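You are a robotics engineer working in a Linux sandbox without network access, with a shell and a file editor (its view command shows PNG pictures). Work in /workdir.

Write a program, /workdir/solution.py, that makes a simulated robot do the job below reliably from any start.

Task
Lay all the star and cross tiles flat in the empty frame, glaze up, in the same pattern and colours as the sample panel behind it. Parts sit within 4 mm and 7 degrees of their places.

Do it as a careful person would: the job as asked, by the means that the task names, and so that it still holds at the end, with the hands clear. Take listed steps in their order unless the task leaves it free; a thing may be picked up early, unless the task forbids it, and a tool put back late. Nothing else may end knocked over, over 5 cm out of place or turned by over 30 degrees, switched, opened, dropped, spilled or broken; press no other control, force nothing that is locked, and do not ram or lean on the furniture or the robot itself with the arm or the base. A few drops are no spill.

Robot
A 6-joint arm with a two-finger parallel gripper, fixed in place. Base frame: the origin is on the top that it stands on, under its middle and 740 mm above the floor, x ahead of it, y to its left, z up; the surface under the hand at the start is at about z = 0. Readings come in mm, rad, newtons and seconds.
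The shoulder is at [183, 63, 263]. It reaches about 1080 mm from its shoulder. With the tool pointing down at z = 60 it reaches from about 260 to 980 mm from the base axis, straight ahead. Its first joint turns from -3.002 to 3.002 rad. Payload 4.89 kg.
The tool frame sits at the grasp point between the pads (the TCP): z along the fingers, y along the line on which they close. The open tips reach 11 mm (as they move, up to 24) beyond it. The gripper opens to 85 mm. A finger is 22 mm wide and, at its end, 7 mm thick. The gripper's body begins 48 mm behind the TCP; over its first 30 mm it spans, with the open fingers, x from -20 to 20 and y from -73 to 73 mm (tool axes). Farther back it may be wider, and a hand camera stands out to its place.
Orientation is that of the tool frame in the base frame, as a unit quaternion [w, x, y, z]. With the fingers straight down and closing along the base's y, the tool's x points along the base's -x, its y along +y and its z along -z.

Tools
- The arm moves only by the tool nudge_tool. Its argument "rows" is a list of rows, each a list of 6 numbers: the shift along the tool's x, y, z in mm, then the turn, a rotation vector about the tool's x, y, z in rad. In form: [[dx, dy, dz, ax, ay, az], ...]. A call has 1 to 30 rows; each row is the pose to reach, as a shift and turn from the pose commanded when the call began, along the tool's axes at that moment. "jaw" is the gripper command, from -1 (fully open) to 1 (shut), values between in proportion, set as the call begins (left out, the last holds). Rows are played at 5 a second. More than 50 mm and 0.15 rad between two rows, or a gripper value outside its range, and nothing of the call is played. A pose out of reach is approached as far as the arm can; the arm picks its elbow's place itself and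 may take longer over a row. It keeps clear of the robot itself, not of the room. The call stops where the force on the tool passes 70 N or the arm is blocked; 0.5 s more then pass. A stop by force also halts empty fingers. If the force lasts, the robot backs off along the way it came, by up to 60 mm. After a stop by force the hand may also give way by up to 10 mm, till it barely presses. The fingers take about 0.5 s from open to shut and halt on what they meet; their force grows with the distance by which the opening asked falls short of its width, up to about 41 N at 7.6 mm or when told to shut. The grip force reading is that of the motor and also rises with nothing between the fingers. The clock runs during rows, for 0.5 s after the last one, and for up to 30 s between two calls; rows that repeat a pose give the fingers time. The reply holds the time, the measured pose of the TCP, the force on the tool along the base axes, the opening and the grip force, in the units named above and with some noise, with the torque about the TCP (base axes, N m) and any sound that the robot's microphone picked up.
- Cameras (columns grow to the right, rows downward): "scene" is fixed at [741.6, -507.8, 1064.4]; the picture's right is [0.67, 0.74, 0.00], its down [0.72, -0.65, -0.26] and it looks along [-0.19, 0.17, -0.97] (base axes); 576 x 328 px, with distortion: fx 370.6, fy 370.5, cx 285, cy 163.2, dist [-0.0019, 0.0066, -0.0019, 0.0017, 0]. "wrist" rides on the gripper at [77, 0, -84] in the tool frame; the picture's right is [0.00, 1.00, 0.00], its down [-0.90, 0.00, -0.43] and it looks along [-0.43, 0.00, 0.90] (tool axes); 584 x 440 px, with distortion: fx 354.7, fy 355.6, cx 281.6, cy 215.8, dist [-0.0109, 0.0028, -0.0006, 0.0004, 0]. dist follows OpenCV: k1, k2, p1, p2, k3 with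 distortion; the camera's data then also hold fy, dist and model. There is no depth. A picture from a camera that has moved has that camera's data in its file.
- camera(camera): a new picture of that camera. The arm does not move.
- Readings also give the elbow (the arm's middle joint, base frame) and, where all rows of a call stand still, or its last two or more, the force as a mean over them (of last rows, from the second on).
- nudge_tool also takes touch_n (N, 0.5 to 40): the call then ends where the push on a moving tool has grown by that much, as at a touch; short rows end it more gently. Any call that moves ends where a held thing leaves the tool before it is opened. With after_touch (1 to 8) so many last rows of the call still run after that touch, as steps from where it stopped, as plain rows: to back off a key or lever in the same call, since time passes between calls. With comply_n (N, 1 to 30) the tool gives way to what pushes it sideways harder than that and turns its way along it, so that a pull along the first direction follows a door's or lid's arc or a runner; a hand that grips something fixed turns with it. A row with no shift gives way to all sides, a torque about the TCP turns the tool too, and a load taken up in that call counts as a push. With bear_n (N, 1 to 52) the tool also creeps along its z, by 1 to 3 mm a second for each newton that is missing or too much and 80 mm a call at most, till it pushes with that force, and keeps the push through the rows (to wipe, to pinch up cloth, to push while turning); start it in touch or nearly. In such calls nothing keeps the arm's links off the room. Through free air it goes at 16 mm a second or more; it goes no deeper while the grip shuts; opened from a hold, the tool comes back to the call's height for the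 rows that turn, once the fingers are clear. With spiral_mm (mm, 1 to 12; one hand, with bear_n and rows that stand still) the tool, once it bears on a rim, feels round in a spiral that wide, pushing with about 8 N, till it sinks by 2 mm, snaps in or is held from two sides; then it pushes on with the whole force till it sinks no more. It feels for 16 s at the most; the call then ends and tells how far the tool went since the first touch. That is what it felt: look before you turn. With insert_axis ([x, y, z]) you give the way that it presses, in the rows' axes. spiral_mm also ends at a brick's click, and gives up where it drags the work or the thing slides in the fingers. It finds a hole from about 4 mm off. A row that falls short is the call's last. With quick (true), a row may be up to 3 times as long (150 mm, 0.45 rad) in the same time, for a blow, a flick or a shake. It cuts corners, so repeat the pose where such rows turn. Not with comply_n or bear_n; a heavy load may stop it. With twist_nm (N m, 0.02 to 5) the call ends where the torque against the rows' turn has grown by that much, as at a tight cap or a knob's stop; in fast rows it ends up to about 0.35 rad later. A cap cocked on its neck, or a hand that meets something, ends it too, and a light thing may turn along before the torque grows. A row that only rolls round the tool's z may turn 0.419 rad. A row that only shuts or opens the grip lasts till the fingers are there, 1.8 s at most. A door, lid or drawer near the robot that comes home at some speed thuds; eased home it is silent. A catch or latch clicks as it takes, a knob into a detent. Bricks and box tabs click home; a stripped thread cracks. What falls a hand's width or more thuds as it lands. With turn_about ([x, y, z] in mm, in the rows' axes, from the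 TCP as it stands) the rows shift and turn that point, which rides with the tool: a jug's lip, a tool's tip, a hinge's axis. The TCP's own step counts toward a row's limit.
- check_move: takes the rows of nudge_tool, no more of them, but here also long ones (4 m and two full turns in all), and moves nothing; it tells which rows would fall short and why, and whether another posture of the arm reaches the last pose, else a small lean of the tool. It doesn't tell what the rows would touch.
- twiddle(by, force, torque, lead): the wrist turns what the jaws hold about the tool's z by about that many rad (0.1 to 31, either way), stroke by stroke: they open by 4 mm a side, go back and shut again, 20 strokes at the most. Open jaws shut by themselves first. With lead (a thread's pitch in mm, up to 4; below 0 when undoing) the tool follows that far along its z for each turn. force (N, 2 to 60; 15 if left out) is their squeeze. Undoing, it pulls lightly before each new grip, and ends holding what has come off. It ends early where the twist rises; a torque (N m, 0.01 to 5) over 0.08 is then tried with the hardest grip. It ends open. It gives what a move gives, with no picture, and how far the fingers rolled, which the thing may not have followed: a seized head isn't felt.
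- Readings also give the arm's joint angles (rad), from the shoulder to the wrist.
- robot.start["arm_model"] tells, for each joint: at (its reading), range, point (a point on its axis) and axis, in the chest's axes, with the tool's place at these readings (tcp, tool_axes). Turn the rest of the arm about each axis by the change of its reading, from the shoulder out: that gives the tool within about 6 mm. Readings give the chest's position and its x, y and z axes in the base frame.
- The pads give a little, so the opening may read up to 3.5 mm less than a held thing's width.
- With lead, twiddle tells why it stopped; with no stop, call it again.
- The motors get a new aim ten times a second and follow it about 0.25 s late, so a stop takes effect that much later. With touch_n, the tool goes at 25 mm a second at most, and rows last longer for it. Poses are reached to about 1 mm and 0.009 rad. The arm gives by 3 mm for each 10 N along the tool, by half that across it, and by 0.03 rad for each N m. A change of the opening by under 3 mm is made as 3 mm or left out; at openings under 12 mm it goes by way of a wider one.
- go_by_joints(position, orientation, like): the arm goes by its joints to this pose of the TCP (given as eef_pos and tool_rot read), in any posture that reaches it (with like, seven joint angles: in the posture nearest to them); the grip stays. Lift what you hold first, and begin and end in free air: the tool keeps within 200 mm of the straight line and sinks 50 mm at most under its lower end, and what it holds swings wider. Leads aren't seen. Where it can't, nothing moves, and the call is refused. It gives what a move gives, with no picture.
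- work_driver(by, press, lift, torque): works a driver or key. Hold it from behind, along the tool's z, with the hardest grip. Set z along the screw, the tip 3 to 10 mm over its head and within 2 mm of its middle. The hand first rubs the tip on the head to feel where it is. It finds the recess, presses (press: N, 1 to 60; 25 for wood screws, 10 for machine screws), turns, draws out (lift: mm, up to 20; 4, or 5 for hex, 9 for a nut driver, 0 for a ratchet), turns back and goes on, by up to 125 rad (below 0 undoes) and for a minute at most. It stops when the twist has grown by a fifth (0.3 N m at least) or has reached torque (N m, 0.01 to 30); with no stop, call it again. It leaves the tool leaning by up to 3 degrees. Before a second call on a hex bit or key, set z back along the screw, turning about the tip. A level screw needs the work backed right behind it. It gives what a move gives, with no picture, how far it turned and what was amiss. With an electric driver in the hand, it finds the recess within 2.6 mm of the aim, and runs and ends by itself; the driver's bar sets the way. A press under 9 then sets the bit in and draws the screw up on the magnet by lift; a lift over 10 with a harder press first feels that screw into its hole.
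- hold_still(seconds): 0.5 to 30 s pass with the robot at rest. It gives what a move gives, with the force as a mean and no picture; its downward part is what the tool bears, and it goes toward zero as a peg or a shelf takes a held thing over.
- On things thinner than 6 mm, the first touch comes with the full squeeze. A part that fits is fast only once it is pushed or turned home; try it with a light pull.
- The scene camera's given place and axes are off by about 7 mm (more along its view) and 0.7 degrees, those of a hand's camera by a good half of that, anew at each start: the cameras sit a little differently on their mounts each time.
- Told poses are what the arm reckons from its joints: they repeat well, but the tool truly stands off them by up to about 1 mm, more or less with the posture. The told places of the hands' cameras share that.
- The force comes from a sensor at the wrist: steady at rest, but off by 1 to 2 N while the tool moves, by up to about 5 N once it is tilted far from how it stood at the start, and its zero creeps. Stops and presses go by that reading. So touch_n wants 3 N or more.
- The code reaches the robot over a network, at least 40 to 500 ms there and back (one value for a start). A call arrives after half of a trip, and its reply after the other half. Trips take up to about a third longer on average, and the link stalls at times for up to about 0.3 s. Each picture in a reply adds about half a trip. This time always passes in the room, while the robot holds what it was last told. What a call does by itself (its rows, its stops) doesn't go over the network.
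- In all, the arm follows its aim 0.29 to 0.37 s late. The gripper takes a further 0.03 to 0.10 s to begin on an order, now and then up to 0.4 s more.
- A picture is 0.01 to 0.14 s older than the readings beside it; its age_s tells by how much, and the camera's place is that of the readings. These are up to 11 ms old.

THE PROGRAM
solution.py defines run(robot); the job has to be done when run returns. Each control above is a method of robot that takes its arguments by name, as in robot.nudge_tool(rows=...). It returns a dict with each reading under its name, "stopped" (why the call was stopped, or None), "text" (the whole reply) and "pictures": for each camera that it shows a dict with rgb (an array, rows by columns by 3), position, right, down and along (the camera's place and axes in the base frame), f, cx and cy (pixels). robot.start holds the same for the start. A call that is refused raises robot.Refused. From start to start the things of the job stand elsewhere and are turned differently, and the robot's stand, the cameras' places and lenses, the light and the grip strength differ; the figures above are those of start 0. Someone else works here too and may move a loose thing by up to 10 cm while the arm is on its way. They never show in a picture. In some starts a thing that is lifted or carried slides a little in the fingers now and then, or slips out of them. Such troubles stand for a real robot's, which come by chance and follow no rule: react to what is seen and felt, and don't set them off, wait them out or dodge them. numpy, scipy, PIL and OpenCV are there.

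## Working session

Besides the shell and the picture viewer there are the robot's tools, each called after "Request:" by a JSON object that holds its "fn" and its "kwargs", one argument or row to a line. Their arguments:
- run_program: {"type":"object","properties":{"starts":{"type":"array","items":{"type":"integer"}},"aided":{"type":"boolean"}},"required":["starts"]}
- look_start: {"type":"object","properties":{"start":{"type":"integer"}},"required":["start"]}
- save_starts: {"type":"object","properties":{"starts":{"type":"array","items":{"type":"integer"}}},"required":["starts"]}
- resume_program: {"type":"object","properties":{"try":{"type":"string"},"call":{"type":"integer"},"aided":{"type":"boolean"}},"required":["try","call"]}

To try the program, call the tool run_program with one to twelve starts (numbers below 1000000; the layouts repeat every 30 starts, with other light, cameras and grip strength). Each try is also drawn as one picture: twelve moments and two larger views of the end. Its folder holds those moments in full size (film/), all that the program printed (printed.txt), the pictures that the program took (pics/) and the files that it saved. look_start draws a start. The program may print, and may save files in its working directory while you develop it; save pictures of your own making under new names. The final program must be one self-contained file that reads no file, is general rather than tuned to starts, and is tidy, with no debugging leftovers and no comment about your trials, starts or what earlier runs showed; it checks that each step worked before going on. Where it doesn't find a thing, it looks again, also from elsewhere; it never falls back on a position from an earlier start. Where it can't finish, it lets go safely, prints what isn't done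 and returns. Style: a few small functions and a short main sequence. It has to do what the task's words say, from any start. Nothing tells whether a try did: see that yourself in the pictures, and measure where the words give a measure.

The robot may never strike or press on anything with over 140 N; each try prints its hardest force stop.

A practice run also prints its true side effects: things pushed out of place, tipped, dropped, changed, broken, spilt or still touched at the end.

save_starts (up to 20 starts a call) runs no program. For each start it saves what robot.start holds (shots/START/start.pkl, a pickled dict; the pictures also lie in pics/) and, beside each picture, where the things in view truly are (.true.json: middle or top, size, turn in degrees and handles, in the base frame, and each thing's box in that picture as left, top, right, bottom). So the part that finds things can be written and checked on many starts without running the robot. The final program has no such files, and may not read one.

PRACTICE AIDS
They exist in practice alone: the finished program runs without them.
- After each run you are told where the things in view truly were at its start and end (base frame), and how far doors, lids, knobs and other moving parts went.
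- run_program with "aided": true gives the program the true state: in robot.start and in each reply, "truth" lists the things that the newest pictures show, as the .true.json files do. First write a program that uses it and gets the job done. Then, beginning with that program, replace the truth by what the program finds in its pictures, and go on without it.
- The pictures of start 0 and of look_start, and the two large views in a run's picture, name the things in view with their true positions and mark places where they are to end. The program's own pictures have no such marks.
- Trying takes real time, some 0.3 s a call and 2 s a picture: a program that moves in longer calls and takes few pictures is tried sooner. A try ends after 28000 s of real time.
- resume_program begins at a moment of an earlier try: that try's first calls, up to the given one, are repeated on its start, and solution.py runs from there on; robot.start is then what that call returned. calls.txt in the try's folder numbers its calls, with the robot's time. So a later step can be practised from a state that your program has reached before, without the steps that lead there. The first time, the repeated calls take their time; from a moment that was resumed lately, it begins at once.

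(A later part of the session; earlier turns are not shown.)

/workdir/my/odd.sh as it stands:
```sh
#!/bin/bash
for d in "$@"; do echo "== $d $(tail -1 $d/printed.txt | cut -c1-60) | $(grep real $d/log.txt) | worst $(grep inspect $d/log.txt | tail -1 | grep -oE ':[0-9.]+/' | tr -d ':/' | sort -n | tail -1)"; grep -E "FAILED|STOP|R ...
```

Request:
{"fn": "run_program", "kwargs": {
  "starts": [40,44,45,48,49,37,38,33]
}}

```text
start 40: the program ran to its end; ended at 951 s after 547 calls; force stops 0; side effects: none; picture: runs/022_start40/film.png
truly, at the start (base frame, mm): tile frame middle [524.0, 210.0, 13.0], turned 0.0 degrees; corner tile middle [435.0, 396.0, 7.0], turned 3.0 degrees; corner tile middle [489.0, 384.0, 7.0], turned 0.0 degrees; corner tile middle [546.0, 395.0, 7.0], turned -163.0 degrees; corner tile middle [629.0, 379.0, 7.0], turned 126.0 degrees; edge tile middle [741.0, 246.0, 7.0], turned -10.0 degrees; edge tile middle [750.0, 313.0, 7.0], turned 10.0 degrees; edge tile middle [720.0, 389.0, 7.0], turned 171.0 degrees; edge tile middle [865.0, 258.0, 7.0], turned -30.0 degrees; edge tile middle [868.0, 338.0, 7.0], turned 5.0 degrees; edge tile middle [747.0, 500.0, 7.0], turned -18.0 degrees; white star tile middle [185.0, 256.0, 7.0], turned 8.0 degrees; yellow star tile middle [314.0, 152.0, 7.0], turned -14.0 degrees; blue star tile middle [329.0, 398.0, 7.0], turned 5.0 degrees; blue star tile middle [205.0, 73.0, 7.0], turned 13.0 degrees; yellow star tile middle [215.0, 402.0, 7.0], turned -8.0 degrees
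truly, at the end (base frame, mm): tile frame middle [524.0, 210.0, 13.0], turned 0.0 degrees; corner tile middle [424.0, 150.0, 23.0], turned 0.0 degrees; corner tile middle [625.0, 150.0, 23.0], turned 90.0 degrees; corner tile middle [623.0, 271.0, 23.0], turned 179.0 degrees; corner tile middle [423.0, 270.0, 23.0], turned -89.0 degrees; edge tile middle [424.0, 209.0, 23.0], turned -90.0 degrees; edge tile middle [485.0, 150.0, 23.0], turned 1.0 degrees; edge tile middle [565.0, 151.0, 23.0], turned 0.0 degrees; edge tile middle [483.0, 270.0, 23.0], turned -180.0 degrees; edge tile middle [563.0, 271.0, 23.0], turned -180.0 degrees; edge tile middle [624.0, 211.0, 23.0], turned 90.0 degrees; white star tile middle [444.0, 171.0, 23.0], turned -45.0 degrees; yellow star tile middle [524.0, 251.0, 23.0], turned -90.0 degrees; blue star tile middle [444.0, 249.0, 23.0], turned -89.0 degrees; blue star tile middle [605.0, 170.0, 23.0], turned 0.0 degrees; yellow star tile middle [524.0, 171.0, 23.0], turned -90.0 degrees
All tiles lie in the frame as in the sample.

start 44: the program ran to its end; ended at 1030 s after 599 calls; force stops 0; side effects: none; picture: runs/022_start44/film.png
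truly, at the start (base frame, mm): tile frame middle [536.0, 219.0, 13.0], turned 1.0 degrees; corner tile middle [408.0, 383.0, 7.0], turned -64.0 degrees; corner tile middle [493.0, 373.0, 7.0], turned 22.0 degrees; corner tile middle [570.0, 399.0, 7.0], turned 17.0 degrees; corner tile middle [658.0, 399.0, 7.0], turned 7.0 degrees; edge tile middle [734.0, 267.0, 7.0], turned -5.0 degrees; edge tile middle [730.0, 337.0, 7.0], turned 0.0 degrees; edge tile middle [758.0, 413.0, 7.0], turned 21.0 degrees; edge tile middle [891.0, 255.0, 7.0], turned -2.0 degrees; edge tile middle [860.0, 331.0, 7.0], turned 159.0 degrees; edge tile middle [868.0, 414.0, 7.0], turned -18.0 degrees; white star tile middle [206.0, 259.0, 7.0], turned -11.0 degrees; yellow star tile middle [317.0, 129.0, 7.0], turned -18.0 degrees; blue star tile middle [197.0, 149.0, 7.0], turned 4.0 degrees; yellow star tile middle [279.0, 481.0, 7.0], turned 22.0 degrees; white star tile middle [315.0, 260.0, 7.0], turned 11.0 degrees
truly, at the end (base frame, mm): tile frame middle [536.0, 219.0, 13.0], turned 1.0 degrees; corner tile middle [636.0, 281.0, 23.0], turned -179.0 degrees; corner tile middle [638.0, 159.0, 23.0], turned 91.0 degrees; corner tile middle [437.0, 157.0, 23.0], turned 1.0 degrees; corner tile middle [435.0, 279.0, 23.0], turned -90.0 degrees; edge tile middle [436.0, 217.0, 23.0], turned -89.0 degrees; edge tile middle [498.0, 157.0, 23.0], turned 1.0 degrees; edge tile middle [577.0, 158.0, 23.0], turned 1.0 degrees; edge tile middle [496.0, 279.0, 23.0], turned -179.0 degrees; edge tile middle [576.0, 280.0, 23.0], turned -180.0 degrees; edge tile middle [635.0, 220.0, 23.0], turned 90.0 degrees; white star tile middle [459.0, 179.0, 23.0], turned -44.0 degrees; yellow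 star tile middle [538.0, 259.0, 23.0], turned 136.0 degrees; blue star tile middle [457.0, 258.0, 23.0], turned 1.0 degrees; blue star tile middle [617.0, 179.0, 23.0], turned 1.0 degrees; yellow star tile middle [537.0, 179.0, 23.0], turned -44.0 degrees
All tiles lie in the frame as in the sample.

start 45: the program ran to its end; ended at 924 s after 489 calls; force stops 0; side effects: none; picture: runs/022_start45/film.png
truly, at the start (base frame, mm): tile frame middle [305.0, 528.0, 13.0], turned 93.0 degrees; corner tile middle [156.0, 403.0, 7.0], turned 104.0 degrees; corner tile middle [158.0, 487.0, 7.0], turned 98.0 degrees; corner tile middle [154.0, 570.0, 7.0], turned 107.0 degrees; corner tile middle [136.0, 677.0, 7.0], turned 98.0 degrees; edge tile middle [354.0, 757.0, 7.0], turned 96.0 degrees; edge tile middle [288.0, 727.0, 7.0], turned 90.0 degrees; edge tile middle [197.0, 742.0, 7.0], turned 85.0 degrees; edge tile middle [297.0, 905.0, 7.0], turned 91.0 degrees; edge tile middle [216.0, 849.0, 7.0], turned 74.0 degrees; edge tile middle [54.0, 794.0, 7.0], turned 72.0 degrees; white star tile middle [294.0, 187.0, 7.0], turned 90.0 degrees; yellow star tile middle [503.0, 362.0, 7.0], turned 81.0 degrees; blue star tile middle [179.0, 316.0, 7.0], turned 88.0 degrees; blue star tile middle [425.0, 170.0, 7.0], turned 66.0 degrees; yellow star tile middle [191.0, 164.0, 7.0], turned 106.0 degrees
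truly, at the end (base frame, mm): tile frame middle [305.0, 528.0, 13.0], turned 93.0 degrees; corner tile middle [241.0, 625.0, 23.0], turned -87.0 degrees; corner tile middle [360.0, 632.0, 23.0], turned -178.0 degrees; corner tile middle [372.0, 431.0, 23.0], turned 91.0 degrees; corner tile middle [252.0, 423.0, 23.0], turned 5.0 degrees; edge tile middle [249.0, 485.0, 23.0], turned -86.0 degrees; edge tile middle [311.0, 429.0, 23.0], turned 3.0 degrees; edge tile middle [369.0, 491.0, 23.0], turned 93.0 degrees; edge tile middle [300.0, 627.0, 23.0], turned -176.0 degrees; edge tile middle [364.0, 571.0, 23.0], turned 93.0 degrees; edge tile middle [243.0, 565.0, 23.0], turned -87.0 degrees; white star tile middle [349.0, 450.0, 23.0], turned 138.0 degrees; yellow star tile middle [265.0, 525.0, 23.0], turned 93.0 degrees; blue star tile middle [340.0, 608.0, 23.0], turned 93.0 degrees; blue star tile middle [270.0, 446.0, 23.0], turned 94.0 degrees; yellow star tile middle [345.0, 530.0, 23.0], turned 138.0 degrees
All tiles lie in the frame as in the sample.

start 48: the program ran to its end; ended at 668 s after 395 calls; force stops 0; side effects: none; picture: runs/022_start48/film.png
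truly, at the start (base frame, mm): tile frame middle [192.0, 553.0, 13.0], turned 44.0 degrees; corner tile middle [-2.0, 588.0, 7.0], turned 71.0 degrees; corner tile middle [27.0, 655.0, 7.0], turned 49.0 degrees; corner tile middle [107.0, 684.0, 7.0], turned -108.0 degrees; corner tile middle [152.0, 752.0, 7.0], turned -15.0 degrees; edge tile middle [301.0, 748.0, 7.0], turned 39.0 degrees; edge tile middle [248.0, 783.0, 7.0], turned 44.0 degrees; edge tile middle [166.0, 892.0, 7.0], turned 37.0 degrees; edge tile middle [434.0, 806.0, 7.0], turned -147.0 degrees; edge tile middle [352.0, 834.0, 7.0], turned 28.0 degrees; edge tile middle [283.0, 945.0, 7.0], turned -125.0 degrees; white star tile middle [-74.0, 364.0, 7.0], turned 53.0 degrees; yellow star tile middle [87.0, 353.0, 7.0], turned 26.0 degrees; blue star tile middle [-75.0, 527.0, 7.0], turned 67.0 degrees; blue star tile middle [11.0, 277.0, 7.0], turned 53.0 degrees; yellow star tile middle [-200.0, 432.0, 7.0], turned 29.0 degrees
truly, at the end (base frame, mm): tile frame middle [192.0, 553.0, 13.0], turned 44.0 degrees; corner tile middle [222.0, 666.0, 23.0], turned -136.0 degrees; corner tile middle [306.0, 579.0, 23.0], turned 134.0 degrees; corner tile middle [77.0, 526.0, 23.0], turned -47.0 degrees; corner tile middle [161.0, 442.0, 23.0], turned 43.0 degrees; edge tile middle [119.0, 484.0, 23.0], turned -47.0 degrees; edge tile middle [205.0, 483.0, 23.0], turned 43.0 degrees; edge tile middle [263.0, 537.0, 23.0], turned 44.0 degrees; edge tile middle [179.0, 624.0, 23.0], turned -136.0 degrees; edge tile middle [121.0, 568.0, 23.0], turned -136.0 degrees; edge tile middle [263.0, 622.0, 23.0], turned 134.0 degrees; white star tile middle [162.0, 470.0, 23.0], turned 43.0 degrees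; yellow star tile middle [164.0, 583.0, 23.0], turned 44.0 degrees; blue star tile middle [277.0, 579.0, 23.0], turned 44.0 degrees; blue star tile middle [106.0, 527.0, 23.0], turned 44.0 degrees; yellow star tile middle [219.0, 525.0, 23.0], turned -1.0 degrees
All tiles lie in the frame as in the sample.

start 49: the program ran to its end; ended at 2249 s after 985 calls; force stops 0; side effects: none; picture: runs/022_start49/film.png
truly, at the start (base frame, mm): tile frame middle [249.0, -488.0, 13.0], turned -91.0 degrees; corner tile middle [457.0, -363.0, 7.0], turned -88.0 degrees; corner tile middle [400.0, -424.0, 7.0], turned 178.0 degrees; corner tile middle [469.0, -478.0, 7.0], turned -87.0 degrees; corner tile middle [402.0, -591.0, 7.0], turned 72.0 degrees; edge tile middle [298.0, -709.0, 7.0], turned -87.0 degrees; edge tile middle [374.0, -708.0, 7.0], turned -106.0 degrees; edge tile middle [506.0, -694.0, 7.0], turned -94.0 degrees; edge tile middle [293.0, -855.0, 7.0], turned -87.0 degrees; edge tile middle [381.0, -836.0, 7.0], turned -105.0 degrees; edge tile middle [462.0, -846.0, 7.0], turned -90.0 degrees; white star tile middle [301.0, -142.0, 7.0], turned -88.0 degrees; yellow star tile middle [144.0, -267.0, 7.0], turned -92.0 degrees; blue star tile middle [431.0, -268.0, 7.0], turned -87.0 degrees; blue star tile middle [183.0, -160.0, 7.0], turned -99.0 degrees; yellow star tile middle [429.0, -153.0, 7.0], turned -80.0 degrees
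truly, at the end (base frame, mm): tile frame middle [249.0, -488.0, 13.0], turned -91.0 degrees; corner tile middle [312.0, -389.0, 23.0], turned 179.0 degrees; corner tile middle [186.0, -588.0, 23.0], turned -1.0 degrees; corner tile middle [189.0, -387.0, 23.0], turned -91.0 degrees; corner tile middle [307.0, -590.0, 23.0], turned 90.0 degrees; edge tile middle [251.0, -389.0, 23.0], turned 179.0 degrees; edge tile middle [189.0, -528.0, 23.0], turned -91.0 degrees; edge tile middle [310.0, -449.0, 23.0], turned 89.0 degrees; edge tile middle [316.0, -749.0, 7.0], turned -27.0 degrees; edge tile middle [308.0, -529.0, 23.0], turned 89.0 degrees; white star tile middle [211.0, -408.0, 23.0], turned -90.0 degrees; yellow star tile middle [290.0, -489.0, 23.0], turned -136.0 degrees; blue star tile middle [208.0, -568.0, 23.0], turned -136.0 degrees; blue star tile middle [290.0, -409.0, 23.0], turned 134.0 degrees; white star tile middle [287.0, -569.0, 23.0], turned -91.0 degrees; cross tile middle [250.0, -449.0, 23.0], turned 0.0 degrees
Not done: tiles not in place: edge

start 37: the program ran to its end; ended at 867 s after 501 calls; force stops 0; side effects: none; picture: runs/022_start37/film.png
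truly, at the start (base frame, mm): tile frame middle [525.0, -248.0, 13.0], turned 3.0 degrees; corner tile middle [422.0, -75.0, 7.0], turned 0.0 degrees; corner tile middle [487.0, -57.0, 7.0], turned 114.0 degrees; corner tile middle [564.0, -78.0, 7.0], turned -25.0 degrees; corner tile middle [637.0, -74.0, 7.0], turned -2.0 degrees; edge tile middle [756.0, -265.0, 7.0], turned -6.0 degrees; edge tile middle [738.0, -130.0, 7.0], turned -34.0 degrees; edge tile middle [762.0, 12.0, 7.0], turned 26.0 degrees; edge tile middle [868.0, -291.0, 7.0], turned 21.0 degrees; edge tile middle [903.0, -136.0, 7.0], turned 12.0 degrees; edge tile middle [772.0, 87.0, 7.0], turned -8.0 degrees; white star tile middle [176.0, -192.0, 7.0], turned 4.0 degrees; yellow star tile middle [317.0, -320.0, 7.0], turned -18.0 degrees; blue star tile middle [332.0, -73.0, 7.0], turned -7.0 degrees; blue star tile middle [178.0, -300.0, 7.0], turned -12.0 degrees; yellow star tile middle [216.0, -43.0, 7.0], turned 28.0 degrees
truly, at the end (base frame, mm): tile frame middle [525.0, -248.0, 13.0], turned 3.0 degrees; corner tile middle [623.0, -181.0, 23.0], turned -178.0 degrees; corner tile middle [628.0, -303.0, 23.0], turned 93.0 degrees; corner tile middle [428.0, -313.0, 23.0], turned 3.0 degrees; corner tile middle [422.0, -192.0, 23.0], turned -87.0 degrees; edge tile middle [482.0, -189.0, 23.0], turned -178.0 degrees; edge tile middle [425.0, -252.0, 23.0], turned -87.0 degrees; edge tile middle [488.0, -310.0, 23.0], turned 3.0 degrees; edge tile middle [569.0, -306.0, 23.0], turned 3.0 degrees; edge tile middle [563.0, -185.0, 23.0], turned -177.0 degrees; edge tile middle [626.0, -243.0, 23.0], turned 93.0 degrees; white star tile middle [448.0, -292.0, 23.0], turned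 48.0 degrees; yellow star tile middle [523.0, -208.0, 23.0], turned 93.0 degrees; blue star tile middle [444.0, -211.0, 23.0], turned 3.0 degrees; blue star tile middle [608.0, -282.0, 23.0], turned 48.0 degrees; yellow star tile middle [528.0, -286.0, 23.0], turned 48.0 degrees
All tiles lie in the frame as in the sample.

start 38: the program ran to its end; ended at 801 s after 494 calls; force stops 0; side effects: none; picture: runs/022_start38/film.png
truly, at the start (base frame, mm): tile frame middle [478.0, 210.0, 13.0], turned -1.0 degrees; corner tile middle [424.0, 395.0, 7.0], turned 47.0 degrees; corner tile middle [523.0, 377.0, 7.0], turned -64.0 degrees; corner tile middle [593.0, 357.0, 7.0], turned -6.0 degrees; edge tile middle [698.0, 264.0, 7.0], turned 10.0 degrees; edge tile middle [680.0, 341.0, 7.0], turned 1.0 degrees; edge tile middle [668.0, 437.0, 7.0], turned 40.0 degrees; edge tile middle [840.0, 233.0, 7.0], turned 2.0 degrees; edge tile middle [805.0, 311.0, 7.0], turned -17.0 degrees; edge tile middle [824.0, 445.0, 7.0], turned -23.0 degrees; white star tile middle [110.0, 259.0, 7.0], turned 2.0 degrees; yellow star tile middle [344.0, 32.0, 7.0], turned 1.0 degrees; blue star tile middle [263.0, 366.0, 7.0], turned 0.0 degrees; blue star tile middle [234.0, 118.0, 7.0], turned 29.0 degrees; yellow star tile middle [155.0, 465.0, 7.0], turned 3.0 degrees; white star tile middle [223.0, 237.0, 7.0], turned 26.0 degrees
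truly, at the end (base frame, mm): tile frame middle [478.0, 210.0, 13.0], turned -1.0 degrees; corner tile middle [381.0, 273.0, 23.0], turned -91.0 degrees; corner tile middle [577.0, 146.0, 23.0], turned 89.0 degrees; corner tile middle [376.0, 151.0, 23.0], turned -1.0 degrees; corner tile middle [580.0, 269.0, 23.0], turned -180.0 degrees; edge tile middle [379.0, 212.0, 23.0], turned -91.0 degrees; edge tile middle [436.0, 151.0, 23.0], turned -1.0 degrees; edge tile middle [520.0, 269.0, 23.0], turned 178.0 degrees; edge tile middle [440.0, 270.0, 23.0], turned 179.0 degrees; edge tile middle [577.0, 207.0, 23.0], turned 89.0 degrees; edge tile middle [516.0, 148.0, 23.0], turned -1.0 degrees; white star tile middle [397.0, 172.0, 23.0], turned -46.0 degrees; yellow star tile middle [478.0, 249.0, 23.0], turned 43.0 degrees; blue star tile middle [400.0, 251.0, 23.0], turned -1.0 degrees; blue star tile middle [557.0, 167.0, 23.0], turned 179.0 degrees; yellow star tile middle [478.0, 170.0, 23.0], turned -47.0 degrees
All tiles lie in the frame as in the sample.

start 33: the program ran to its end; ended at 725 s after 453 calls; force stops 0; side effects: none; picture: runs/022_start33/film.png
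truly, at the start (base frame, mm): tile frame middle [527.0, 227.0, 13.0], turned 4.0 degrees; corner tile middle [407.0, 394.0, 7.0], turned -43.0 degrees; corner tile middle [483.0, 374.0, 7.0], turned -9.0 degrees; corner tile middle [579.0, 390.0, 7.0], turned 133.0 degrees; corner tile middle [666.0, 407.0, 7.0], turned 10.0 degrees; edge tile middle [765.0, 170.0, 7.0], turned -177.0 degrees; edge tile middle [732.0, 274.0, 7.0], turned 11.0 degrees; edge tile middle [745.0, 356.0, 7.0], turned -7.0 degrees; edge tile middle [836.0, 268.0, 7.0], turned -4.0 degrees; edge tile middle [897.0, 336.0, 7.0], turned -3.0 degrees; edge tile middle [831.0, 502.0, 7.0], turned -5.0 degrees; white star tile middle [208.0, 255.0, 7.0], turned 6.0 degrees; yellow star tile middle [317.0, 135.0, 7.0], turned -15.0 degrees; blue star tile middle [315.0, 370.0, 7.0], turned 17.0 degrees; blue star tile middle [200.0, 137.0, 7.0], turned -4.0 degrees; yellow star tile middle [180.0, 421.0, 7.0], turned -1.0 degrees
truly, at the end (base frame, mm): tile frame middle [527.0, 227.0, 13.0], turned 3.0 degrees; corner tile middle [623.0, 292.0, 23.0], turned -176.0 degrees; corner tile middle [430.0, 161.0, 23.0], turned 2.0 degrees; corner tile middle [631.0, 173.0, 23.0], turned 93.0 degrees; corner tile middle [425.0, 281.0, 23.0], turned -87.0 degrees; edge tile middle [484.0, 284.0, 23.0], turned -176.0 degrees; edge tile middle [428.0, 221.0, 23.0], turned -87.0 degrees; edge tile middle [490.0, 165.0, 23.0], turned 3.0 degrees; edge tile middle [569.0, 170.0, 23.0], turned 4.0 degrees; edge tile middle [563.0, 289.0, 23.0], turned -177.0 degrees; edge tile middle [628.0, 233.0, 23.0], turned 94.0 degrees; white star tile middle [450.0, 182.0, 23.0], turned -42.0 degrees; yellow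 star tile middle [524.0, 266.0, 23.0], turned -86.0 degrees; blue star tile middle [446.0, 261.0, 23.0], turned 4.0 degrees; blue star tile middle [609.0, 193.0, 23.0], turned 3.0 degrees; yellow star tile middle [529.0, 188.0, 23.0], turned 138.0 degrees
All tiles lie in the frame as in the sample.
```

```bash
cd /workdir; W=130 my/odd.sh runs/022_start49 | head -150
```

```text
== runs/022_start49 Not done: tiles not in place: edge | [985 2248s] real 1962 cpu 292 | worst 1.9
[102 197s] DROP 3 corner@[ 248.5 -484.    61.2] y155.8 s31.2
[105 201s] LOOK_FOR [ 235.7 -484.3   89.2] {'corner': 1} -> {} ['corner@[ 230.5 -475.5   30. ] y171.2 s0.0']
[125 238s] CLOSE cross@[ 176.4 -693.7   14. ] y84.8 s0.0 -> None
[133 257s] LOOK_FOR [ 176.4 -693.7   14. ] {'cross': 1} -> {} ['edge@[ 279.4 -709.4   14. ] y-87.4 s0.0', 'cross@[ 170.1 -837.6   
[231 443s] DROP 8 edge@[ 305.2 -564.7   65.5] y-29.7 s25.7
[234 448s] LOOK_FOR [ 313.1 -551.    89.8] {'edge': 1} -> {} ['edge@[ 302.9 -555.1   30. ] y-11.4 s0.0']
[243 468s] CLOSE edge@[ 302.7 -555.    36.1] y-11.4 s16.9 -> edge@[ 302.6 -554.5   36.2] y-11.5 s15.2
[249 482s] DROP 7 edge@[ 222.  -641.8   72.8] y22.4 s35.5
[252 488s] LOOK_FOR [ 223.8 -619.2   87. ] {'edge': 1} -> {} ['edge@@[ 201.4 -677.2   12. ] low5.0 tip180 down-0 n180']
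[260 500s] FALLEN edge@@[ 201.4 -677.2   12. ] low5.0 tip180 down-0 n180 -> edge@@[ 199.9 -677.9    7. ] low-0.0 tip180 down-0 n-1
[266 520s] STOP row 5: the held thing left the tool [138.4, -732.8, 89.1] [-0.3, -0.1, 0.3] 0.0
[270 525s] LOOK_FOR [ 138.  -732.6  139. ] {'edge': 1} -> {} ['edge@@[ 197.3 -688.7   12. ] low5.0 tip180 down-0 n-165']
[274 530s] FALLEN edge@@[ 197.3 -688.7   12. ] low5.0 tip180 down-0 n-165 -> edge@@[ 200.1 -688.1    7. ] low-0.0 tip180 down-0 n-
[287 562s] FALLEN edge@@[ 136.2 -726.7    8. ] low0.9 tip180 down-97 n-84 -> edge@@[ 138.  -726.4    7. ] low0.0 tip180 down-0 n17
[293 580s] STOP row 5: the held thing left the tool [164.8, -796.0, 89.1] [-0.8, -0.3, -0.1] 0.0
[297 585s] LOOK_FOR [ 164.8 -795.8  139.5] {'edge': 1} -> {} ['edge@[ 274.5 -855.6   14. ] y-87.3 s0.0', 'edge@@[ 159.5 -773.5   1
[301 591s] FALLEN edge@@[ 159.5 -773.5   12. ] low5.0 tip180 down-0 n180 -> edge@@[ 156.4 -773.3    7. ] low-0.0 tip180 down-0 n17
[314 627s] FALLEN edge@@[ 225.3 -727.5    8.2] low1.1 tip180 down-63 n-118 -> edge@@[ 227.2 -727.7    7. ] low-0.0 tip180 down-0 n
[327 662s] FALLEN edge@@[ 194.6 -787.3    8.1] low0.8 tip180 down-135 n-45 -> edge@@[ 196.9 -786.7    7. ] low0.0 tip180 down-0 n1
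[341 699s] FALLEN edge@@[ 165.9 -696.3    7.7] low0.7 tip180 down135 n44 -> edge@@[ 167.  -696.6    7. ] low0.0 tip180 down-0 n179
[354 734s] FALLEN edge@@[ 194.6 -757.3    8.3] low1.2 tip180 down180 n-0 -> edge@@[ 195.6 -757.1    7. ] low-0.0 tip180 down-0 n18
[367 770s] FALLEN edge@@[ 163.4 -817.2    8.2] low1.2 tip180 down45 n134 -> edge@@[ 164.4 -817.6    7. ] low-0.0 tip180 down-0 n17
[380 806s] FALLEN edge@@[ 195.5 -727.     8.4] low1.4 tip180 down97 n82 -> edge@@[ 197.1 -726.7    7. ] low0.0 tip180 down-0 n-180
[393 838s] FALLEN edge@@[ 164.6 -786.8    8.3] low1.3 tip180 down-72 n-109 -> edge@@[ 167.2 -785.8    7. ] low-0.0 tip180 down-0 n
[406 870s] FALLEN edge@@[ 196.5 -697.5    8.4] low1.2 tip180 down-109 n-72 -> edge@@[ 198.1 -698.2    7. ] low0.0 tip180 down-0 n1
[419 906s] FALLEN edge@@[ 224.5 -757.4    8. ] low1.0 tip180 down76 n104 -> edge@@[ 226.3 -757.5    7. ] low0.0 tip180 down-0 n179
[432 942s] FALLEN edge@@[ 193.9 -816.4    7.2] low0.1 tip180 down-136 n-45 -> edge@@[ 195.5 -816.5    7. ] low-0.0 tip180 down-0 n
[445 974s] FALLEN edge@@[ 165.8 -726.8    7.5] low0.4 tip180 down135 n45 -> edge@@[ 167.  -726.5    7. ] low-0.0 tip180 down-0 n17
[458 1005s] FALLEN edge@@[ 194.3 -787.1    7.6] low0.5 tip180 down44 n134 -> edge@@[ 197.2 -786.3    7. ] low0.0 tip180 down-0 n18
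[470 1036s] FALLEN edge@@[ 166.7 -696.4    8.3] low1.2 tip180 down-137 n-45 -> edge@@[ 167.9 -697.5    7. ] low0.0 tip180 down-0 n
[483 1070s] FALLEN edge@@[ 194.8 -756.5    7.6] low0.6 tip180 down-0 n179 -> edge@@[ 196.9 -756.2    7. ] low-0.0 tip180 down-0 n1
[496 1104s] FALLEN edge@@[ 194.3 -817.3    8.5] low1.3 tip180 down-136 n-44 -> edge@@[ 195.6 -816.7    7. ] low0.0 tip180 down-0 n
[509 1139s] FALLEN edge@@[ 226.1 -727.7    8.2] low1.2 tip180 down135 n44 -> edge@@[ 227.1 -728.     7. ] low-0.0 tip180 down-0 n1
[522 1173s] FALLEN edge@@[ 194.7 -787.6    7.6] low0.5 tip180 down-1 n-180 -> edge@@[ 196.9 -787.6    7. ] low-0.0 tip180 down-0 n
[535 1206s] FALLEN edge@@[ 225.2 -696.9    8. ] low0.9 tip180 down-90 n-90 -> edge@@[ 224.4 -698.7    7. ] low0.0 tip180 down-0 n1
[548 1240s] FALLEN edge@@[ 195.6 -756.3    7.6] low0.6 tip180 down135 n44 -> edge@@[ 197.6 -756.8    7. ] low-0.0 tip180 down-0 n1
[561 1273s] FALLEN edge@@[ 163.8 -816.9    8.5] low1.5 tip180 down-110 n-71 -> edge@@[ 162.9 -818.2    7. ] low-0.0 tip180 down-0 
[574 1308s] FALLEN edge@@[ 195.6 -727.     8.1] low1.1 tip180 down-91 n-90 -> edge@@[ 198.1 -726.9    7. ] low-0.0 tip180 down-0 n
[580 1327s] STOP row 5: the held thing left the tool [164.3, -795.3, 88.6] [0.2, -0.2, -0.3] 0.0
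[584 1333s] LOOK_FOR [ 164.3 -795.1  138.6] {'edge': 1} -> {} ['edge@[ 274.5 -855.6   14. ] y-87.3 s0.0', 'edge@@[ 172.9 -796.6   
[588 1338s] FALLEN edge@@[ 172.9 -796.6   12. ] low5.0 tip180 down-0 n180 -> edge@@[ 174.3 -795.5    7. ] low-0.0 tip180 down-0 n1
[601 1372s] FALLEN edge@@[ 196.2 -697.1    8.3] low1.2 tip180 down162 n18 -> edge@@[ 198.6 -697.1    7. ] low-0.0 tip180 down-0 n-
[614 1404s] FALLEN edge@@[ 225.1 -757.4    8.4] low1.3 tip180 down-1 n-180 -> edge@@[ 224.9 -759.6    7. ] low-0.0 tip180 down-0 n
[627 1440s] FALLEN edge@@[ 194.5 -817.2    8.5] low1.5 tip180 down-0 n179 -> edge@@[ 196.4 -817.3    7. ] low-0.0 tip180 down-0 n1
[639 1472s] FALLEN edge@@[ 224.9 -727.4    8.4] low1.4 tip180 down90 n89 -> edge@@[ 225.  -729.9    7. ] low-0.0 tip180 down-0 n17
[720 1652s] DROP 13 yellow@[ 261.2 -390.5   53.9] y-36.8 s0.5
[723 1658s] LOOK_FOR [ 261.5 -390.2   61.9] {'yellow': 1} -> {} ['yellow@[ 260.9 -389.6   45.8] y7.6 s1.6']
[731 1670s] CLOSE yellow@[ 261.1 -390.    44.3] y7.6 s0.4 -> yellow@[ 260.7 -389.7   43.8] y7.5 s0.2
[767 1737s] STOP row 9: touch [269.1, -248.9, 36.7] [-1.3, -0.3, -1.6] 77.3
[778 1762s] DROP 15 blue@[ 281.7 -609.    53.8] y-133.8 s0.2
[781 1765s] LOOK_FOR [ 281.9 -608.8   62.2] {'blue': 1} -> {} ['blue@[ 275.4 -647.6   29.3] y13.6 s28.9']
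[789 1777s] CLOSE blue@[ 275.1 -646.7   30.6] y13.6 s28.7 -> blue@[ 275.2 -647.6   28.7] y13.5 s28.9
[845 1878s] FALLEN edge@@[ 195.2 -787.1    8.7] low1.6 tip180 down-91 n-91 -> edge@@[ 193.  -788.5    7. ] low-0.0 tip180 down-0 n
[859 1911s] FALLEN edge@@[ 225.5 -698.2    8. ] low0.8 tip180 down-64 n-117 -> edge@@[ 226.1 -699.     7. ] low-0.0 tip180 down-0 
[872 1947s] FALLEN edge@@[ 194.7 -757.6    8.1] low1.0 tip180 down-91 n-90 -> edge@@[ 196.  -757.3    7. ] low0.0 tip180 down-0 n1
[885 1978s] FALLEN edge@@[ 223.1 -818.5    9.4] low2.2 tip180 down-91 n-91 -> edge@@[ 222.  -820.3    7. ] low-0.0 tip180 down-0 n
[898 2013s] FALLEN edge@@[ 224.6 -727.7    8.5] low1.4 tip180 down135 n44 -> edge@@[ 227.2 -727.5    7. ] low0.0 tip180 down-0 n17
[910 2045s] FALLEN edge@@[ 253.1 -788.5    8.2] low1.1 tip180 down-46 n-135 -> edge@@[ 252.1 -791.     7. ] low0.0 tip180 down-0 n
[923 2080s] FALLEN edge@@[ 255.1 -698.3    8.1] low1.0 tip180 down109 n70 -> edge@@[ 257.2 -698.5    7. ] low-0.0 tip180 down-0 n-
[936 2115s] FALLEN edge@@[ 284.4 -758.5    8.6] low1.4 tip180 down-108 n-73 -> edge@@[ 286.5 -758.6    7. ] low0.0 tip180 down-0 n
[949 2150s] FALLEN edge@@[ 312.6 -819.6    7.5] low0.4 tip180 down-91 n-90 -> edge@@[ 314.4 -819.4    7. ] low-0.0 tip180 down-0 n
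[962 2186s] FALLEN edge@@[ 285.  -729.2    7.3] low0.2 tip180 down-45 n-136 -> edge@@[ 286.8 -729.1    7. ] low0.0 tip180 down-0 n
[968 2205s] STOP row 5: the held thing left the tool [312.6, -798.0, 88.7] [0.3, 0.3, -0.1] 0.0
[972 2212s] LOOK_FOR [ 312.6 -798.3  139.2] {'edge': 1} -> {} ['edge@@[ 305.3 -775.7   19.5] low5.0 tip90 down-90 n-120']
[976 2219s] FALLEN edge@@[ 305.3 -775.7   19.5] low5.0 tip90 down-90 n-120 -> edge@@[ 303.4 -774.5   14.5] low-0.0 tip90 down-90 n
[985 2248s] LOOK_FOR [ 310.1 -762.1  107.9] {'edge': 1} -> {} ['edge@[ 307.4 -766.5   14. ] y-27.3 s0.0']
```

View /workdir/runs/022_start49/film.png

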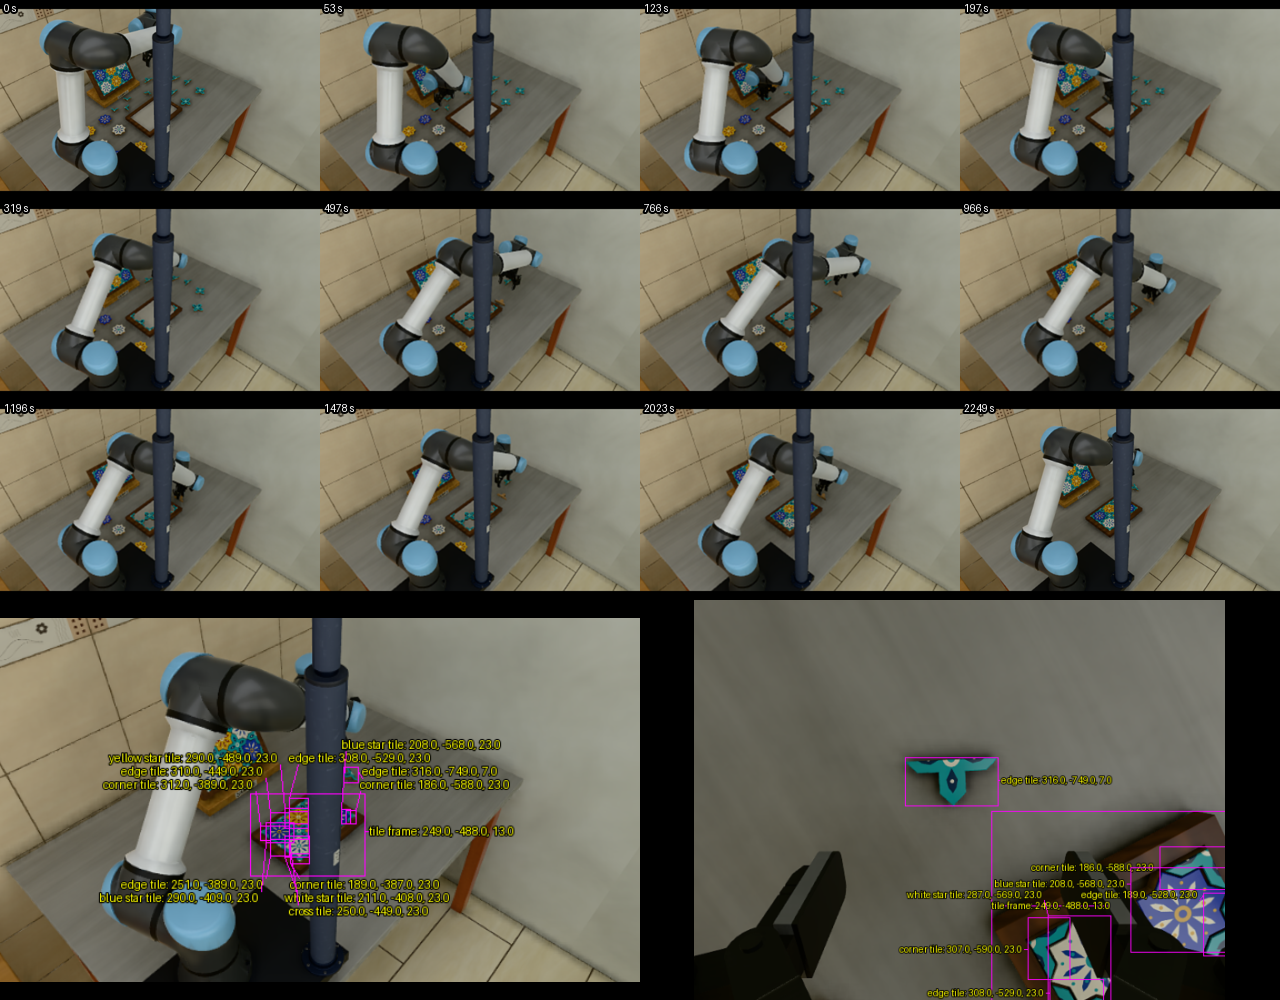

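```bash
cd /workdir && sed -n '/^\[260/,/^\[354/p' runs/022_start49/log.txt | grep -v "    fit" | cut -c1-200; W=140 my/odd.sh runs/022_start4[0458] runs/022_start3* | grep -E "==|FALLEN|NEIGH|SLID|FAILED|STOP|NONE" | cut -c1-170
```

```text
[260 500s] FALLEN edge@@[ 201.4 -677.2   12. ] low5.0 tip180 down-0 n180 -> edge@@[ 199.9 -677.9    7. ] low-0.0 tip180 down-0 n-175
[265 518s]   grasp cost 0.3 w 21.4 got 21.5 tilt 0 direct True [ 200.5 -686.7   29.3]
[266 520s] STOP stopped in row 5: the held thing left the tool; the commanded pose is now the measured one [138.4, -732.8, 89.1] [-0.3, -0.1, 0.3] 0.0
[267 521s]   set aside cross@[ 249.  -527.6   30. ] y90.1 s0.0
[270 525s] LOOK_FOR [ 138.  -732.6  139. ] {'edge': 1} -> {} ['edge@@[ 197.3 -688.7   12. ] low5.0 tip180 down-0 n-165']
[274 530s] FALLEN edge@@[ 197.3 -688.7   12. ] low5.0 tip180 down-0 n-165 -> edge@@[ 200.1 -688.1    7. ] low-0.0 tip180 down-0 n-167
[279 547s]   grasp cost 0.4 w 21.4 got 21.5 tilt 0 direct True [ 202.7 -697.5   28.7]
[282 556s]   set aside edge@@[ 136.2 -726.7    8. ] low0.9 tip180 down-97 n-84
[287 562s] FALLEN edge@@[ 136.2 -726.7    8. ] low0.9 tip180 down-97 n-84 -> edge@@[ 138.  -726.4    7. ] low0.0 tip180 down-0 n179
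[292 578s]   grasp cost 0.0 w 21.4 got 21.1 tilt 0 direct True [ 137.9 -736.    28.8]
[293 580s] STOP stopped in row 5: the held thing left the tool; the commanded pose is now the measured one [164.8, -796.0, 89.1] [-0.8, -0.3, -0.1] 0.0
[294 581s]   set aside cross@[ 249.  -527.6   30. ] y90.1 s0.0
[297 585s] LOOK_FOR [ 164.8 -795.8  139.5] {'edge': 1} -> {} ['edge@[ 274.5 -855.6   14. ] y-87.3 s0.0', 'edge@@[ 159.5 -773.5   12. ] low5.0 tip180 down-0 n180']
[301 591s] FALLEN edge@@[ 159.5 -773.5   12. ] low5.0 tip180 down-0 n180 -> edge@@[ 156.4 -773.3    7. ] low-0.0 tip180 down-0 n174
[306 609s]   grasp cost 0.7 w 21.4 got 21.5 tilt 0 direct True [ 155.  -782.7   29.6]
[309 619s]   set aside edge@@[ 225.3 -727.5    8.2] low1.1 tip180 down-63 n-118
[314 627s] FALLEN edge@@[ 225.3 -727.5    8.2] low1.1 tip180 down-63 n-118 -> edge@@[ 227.2 -727.7    7. ] low-0.0 tip180 down-0 n178
[319 644s]   grasp cost 0.8 w 21.4 got 21.5 tilt 0 direct True [ 227.  -736.6   28.6]
[322 654s]   set aside edge@@[ 194.6 -787.3    8.1] low0.8 tip180 down-135 n-45
[327 662s] FALLEN edge@@[ 194.6 -787.3    8.1] low0.8 tip180 down-135 n-45 -> edge@@[ 196.9 -786.7    7. ] low0.0 tip180 down-0 n180
[333 682s]   grasp cost 0.6 w 21.4 got 21.5 tilt 0 direct True [ 196.5 -795.4   29.4]
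[336 692s]   set aside edge@@[ 165.9 -696.3    7.7] low0.7 tip180 down135 n44
[341 699s] FALLEN edge@@[ 165.9 -696.3    7.7] low0.7 tip180 down135 n44 -> edge@@[ 167.  -696.6    7. ] low0.0 tip180 down-0 n179
[346 716s]   grasp cost 0.4 w 21.4 got 21.5 tilt 0 direct True [ 166.2 -705.8   29.1]
[349 726s]   set aside edge@@[ 194.6 -757.3    8.3] low1.2 tip180 down180 n-0
== runs/022_start40 All tiles lie in the frame as in the sample. | [547 951s] real 857 cpu 85 | worst 1.9
[310 510s] FALLEN yellow@@[370.5 105.2  12. ] low5.0 tip180 down-0 n30 -> yellow@@[373.1 105.8  20. ] low6.3 tip170 down172 n-144
[323 543s] FALLEN yellow@@[405.4  40.9  36.8] low1.1 tip90 down-22 n91 -> yellow@@[402.4  28.8   7. ] low0.0 tip180 down-0 n23
[330 568s] STOP row 15: touch [465.9, -35.7, 44.4] [-4.2, -0.4, 1.4] 70.5
[337 577s] FALLEN yellow@@[465.5 -20.5  37.3] low1.5 tip90 down-68 n91 -> yellow@@[465.8 -18.9  35.7] low-0.0 tip90 down22 n91
[476 803s] FALLEN yellow@@[439.8  97.   12. ] low5.0 tip180 down-0 n15 -> yellow@@[438.5  96.9  23.7] low13.7 tip176 down3 n19
[489 836s] FALLEN yellow@@[495.9  39.4  36.7] low1.0 tip90 down112 n-120 -> yellow@@[483.7  29.4   7. ] low0.0 tip180 down-0 n32
[502 866s] FALLEN yellow@@[405.8   8.4  37.1] low1.3 tip90 down157 n-120 -> yellow@@[389.2 -24.6   7. ] low-0.0 tip180 down-0 n-6
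[516 898s] FALLEN yellow@@[436.   39.5  35.9] low0.2 tip90 down68 n-119 -> yellow@@[438.1  40.7  35.7] low-0.0 tip90 down22 n61
== runs/022_start44 All tiles lie in the frame as in the sample. | [599 1030s] real 948 cpu 110 | worst 2.7
[201 317s] STOP row 5: the held thing left the tool [836.2, 314.3, 110.5] [0.4, -0.5, 0.7] 0.0
[202 318s]   LAY FAILED 7 0.0
[212 330s] FALLEN edge@@[871.2 351.5  12. ] low5.0 tip180 down-0 n-15 -> edge@@[872.7 352.8   7. ] low-0.0 tip180 down-0 n-19
[226 364s] FALLEN edge@@[836.3 262.7   8.7] low1.5 tip180 down-60 n30 -> edge@@[837.2 262.6   7. ] low-0.0 tip180 down-0 n-29
[239 394s] FALLEN edge@@[807.3 171.7   8.5] low1.4 tip180 down165 n165 -> edge@@[808.2 172.2   7. ] low-0.0 tip180 down-0 n-29
[247 423s] STOP row 19: touch [787.2, 213.3, 36.6] [2.9, 1.9, 3.4] 21.2
[254 432s] FALLEN edge@@[775.7 231.4  17. ] low2.4 tip90 down-90 n121 -> edge@@[777.  231.4  14.5] low0.0 tip90 down-90 n121
[377 626s] FALLEN yellow@@[399.4 135.5  12. ] low5.0 tip180 down-53 n53 -> yellow@@[398.  134.3  30.9] low14.6 tip165 down-19 n18
[391 659s] FALLEN yellow@@[326.9 165.5  36.8] low1.1 tip90 down-67 n91 -> yellow@@[332.3 199.7   7. ] low-0.0 tip180 down-0 n19
[404 690s] FALLEN yellow@@[326.2 255.8  36.3] low0.6 tip90 down-113 n121 -> yellow@@[327.2 254.6  35.7] low0.0 tip90 down22 n-60
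[432 743s] FALLEN yellow@@[454.  105.5  12. ] low5.0 tip180 down-0 n15 -> yellow@@[452.2 105.2  22. ] low7.6 tip169 down3 n19
[438 762s]   grasp FAILED [450.3  96.8  86.4]
[444 770s] FALLEN yellow@@[465.7 104.7  12. ] low5.0 tip180 down-0 n30 -> yellow@@[467.1 105.2  19.7] low6.0 tip170 down-4 n28
[457 802s] FALLEN yellow@@[418.6  46.3  36.2] low0.5 tip90 down113 n-119 -> yellow@@[405.3  27.2   7. ] low-0.0 tip180 down-0 n32
[471 834s] FALLEN yellow@@[478.5  17.3  37.2] low1.4 tip90 down113 n-119 -> yellow@@[478.2  18.8  35.7] low-0.0 tip90 down22 n61
[547 957s] STOP row 5: the held thing left the tool [257.6, 212.6, 60.3] [-0.6, 0.2, 1.6] 63.2
== runs/022_start45 All tiles lie in the frame as in the sample. | [489 923s] real 812 cpu 85 | worst 2.3
[84 167s] STOP row 10: touch [310.7, 432.8, 46.0] [-0.3, 0.2, 0.9] 21.2
[109 210s] FALLEN corner@@[231.  676.   18.8] low5.0 tip90 down180 n90 -> corner@@[232.2 677.2  13.8] low0.0 tip90 down180 n97
[114 227s] STOP row 7: touch [222.5, 686.5, 52.5] [-0.3, 2.4, 0.2] 0.0
[134 253s] FALLEN corner@@[228.9 671.6  11.3] low5.0 tip90 down45 n105 -> corner@@[231.8 674.5  13.7] low-1.8 tip74 down-179 n98
[139 269s] STOP row 5: touch [220.6, 686.9, 51.0] [0.0, 1.3, 0.7] 0.0
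[149 282s] FALLEN corner@@[229.  673.3  11.3] low5.0 tip90 down45 n105 -> corner@@[232.6 675.8  13.9] low-1.8 tip74 down-178 n97
[154 302s] STOP row 7: touch [222.1, 681.8, 53.7] [-0.5, 2.6, 3.5] 0.0
[201 386s] FALLEN corner@@[230.4 676.7  11.3] low5.0 tip90 down45 n120 -> corner@@[230.8 682.4  14. ] low-1.2 tip75 down-180 n103
[206 404s] STOP row 7: touch [220.7, 686.8, 53.4] [-1.1, 2.6, 1.1] 0.0
[218 419s] FALLEN corner@@[232.2 687.4  18.8] low5.0 tip90 down180 n105 -> corner@@[230.2 687.9  13.8] low0.0 tip90 down180 n101
[223 440s] STOP row 11: touch [222.8, 680.0, 55.6] [-0.6, 2.4, 1.6] 0.0
[368 720s] STOP row 10: touch [305.0, 570.0, 45.4] [0.3, 0.5, 0.9] 51.6
== runs/022_start48 All tiles lie in the frame as in the sample. | [395 668s] real 594 cpu 38 | worst 1.9
[187 306s] FALLEN corner@@[276.  726.3  18.8] low5.0 tip90 down-90 n60 -> corner@@[278.5 729.4   6.1] low-2.3 tip74 down46 n71
== runs/022_start33 All tiles lie in the frame as in the sample. | [453 725s] real 664 cpu 59 | worst 2.4
[28 55s]   grasp FAILED [485.1 360.1  82.2]
[267 430s] FALLEN yellow@@[376.2 120.   12. ] low5.0 tip180 down-0 n30 -> yellow@@[378.7 118.8   7. ] low-0.0 tip180 down-0 n26
[273 448s] STOP row 5: the held thing left the tool [386.8, 114.1, 146.4] [-1.3, 1.2, -0.7] 54.3
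[346 550s] STOP row 5: the held thing left the tool [290.9, 227.1, 58.9] [-0.3, 0.4, -0.3] 63.2
[391 618s] FALLEN yellow@@[453.9 105.1  12. ] low5.0 tip180 down-0 n0 -> yellow@@[449.9 105.6  22.3] low5.9 tip164 down-24 n27
[398 643s] STOP row 15: touch [507.2, 40.2, 46.0] [0.3, -1.4, 1.1] 71.2
[405 652s] FALLEN yellow@@[506.7  55.8  38.8] low3.0 tip90 down-113 n94 -> yellow@@[507.8  32.1   7. ] low-0.0 tip180 down-0 n31
[418 680s] FALLEN yellow@@[570.9  -0.2  36.6] low0.9 tip90 down-112 n94 -> None
[427 692s] STOP row 7: the held thing left the tool [535.1, 158.8, 61.9] [0.0, 0.0, -0.1] 63.2
[428 694s]   LAY FAILED 13 63.2
== runs/022_start37 All tiles lie in the frame as in the sample. | [501 866s] real 792 cpu 76 | worst 1.8
[263 433s] FALLEN yellow@@[ 373.9 -338.1   12. ] low5.0 tip180 down-0 n30 -> yellow@@[ 373.8 -339.9   17.8] low3.2 tip168 down-176 n-157
[276 467s] FALLEN yellow@@[ 289.9 -338.9   36.4] low0.7 tip90 down-158 n-177 -> yellow@@[ 269.3 -340.6    7. ] low0.0 tip180 down-0 n36
[283 492s] STOP row 15: touch [330.5, -410.9, 44.9] [-1.8, 1.4, 2.1] 71.2
[290 500s] FALLEN yellow@@[ 322.6 -397.5   37.6] low1.9 tip90 down-68 n123 -> yellow@@[ 322.8 -397.7   35.7] low-0.0 tip90 down22 n-58
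[447 753s] FALLEN yellow@@[ 446.1 -368.4   12. ] low5.0 tip180 down-0 n15 -> yellow@@[ 446.6 -368.1   23.4] low13.1 tip175 down-35 n54
[460 786s] FALLEN yellow@@[ 383.9 -424.3   36.7] low1.0 tip90 down113 n-178 -> yellow@@[ 369.3 -418.1    7. ] low-0.0 tip180 down-0 n12
[473 818s] FALLEN yellow@@[ 415.7 -482.7   36.9] low1.1 tip90 down-157 n-178 -> yellow@@[ 417.4 -482.7   35.7] low-0.0 tip90 down22 n3
== runs/022_start38 All tiles lie in the frame as in the sample. | [494 801s] real 720 cpu 56 | worst 1.8
[75 132s] FALLEN corner@@[554.1 243.8  11.3] low5.0 tip90 down45 n-165 -> corner@@[554.1 241.9  28.1] low12.6 tip77 down-92 n-155
[139 244s] STOP row 10: touch [440.2, 208.9, 45.1] [0.5, -0.6, 0.7] 51.7
[320 536s] STOP row 5: the held thing left the tool [412.9, -17.9, 58.4] [0.0, -0.4, -0.4] 63.1
[344 569s] STOP row 6: the held thing left the tool [421.3, 243.7, 60.9] [-1.2, -0.1, 0.1] 63.1
[345 570s]   LAY FAILED 17 63.1
[467 766s] STOP row 5: the held thing left the tool [249.6, 378.3, 61.5] [0.0, 0.2, 0.4] 63.1
[468 767s]   LAY FAILED 13 63.1
```

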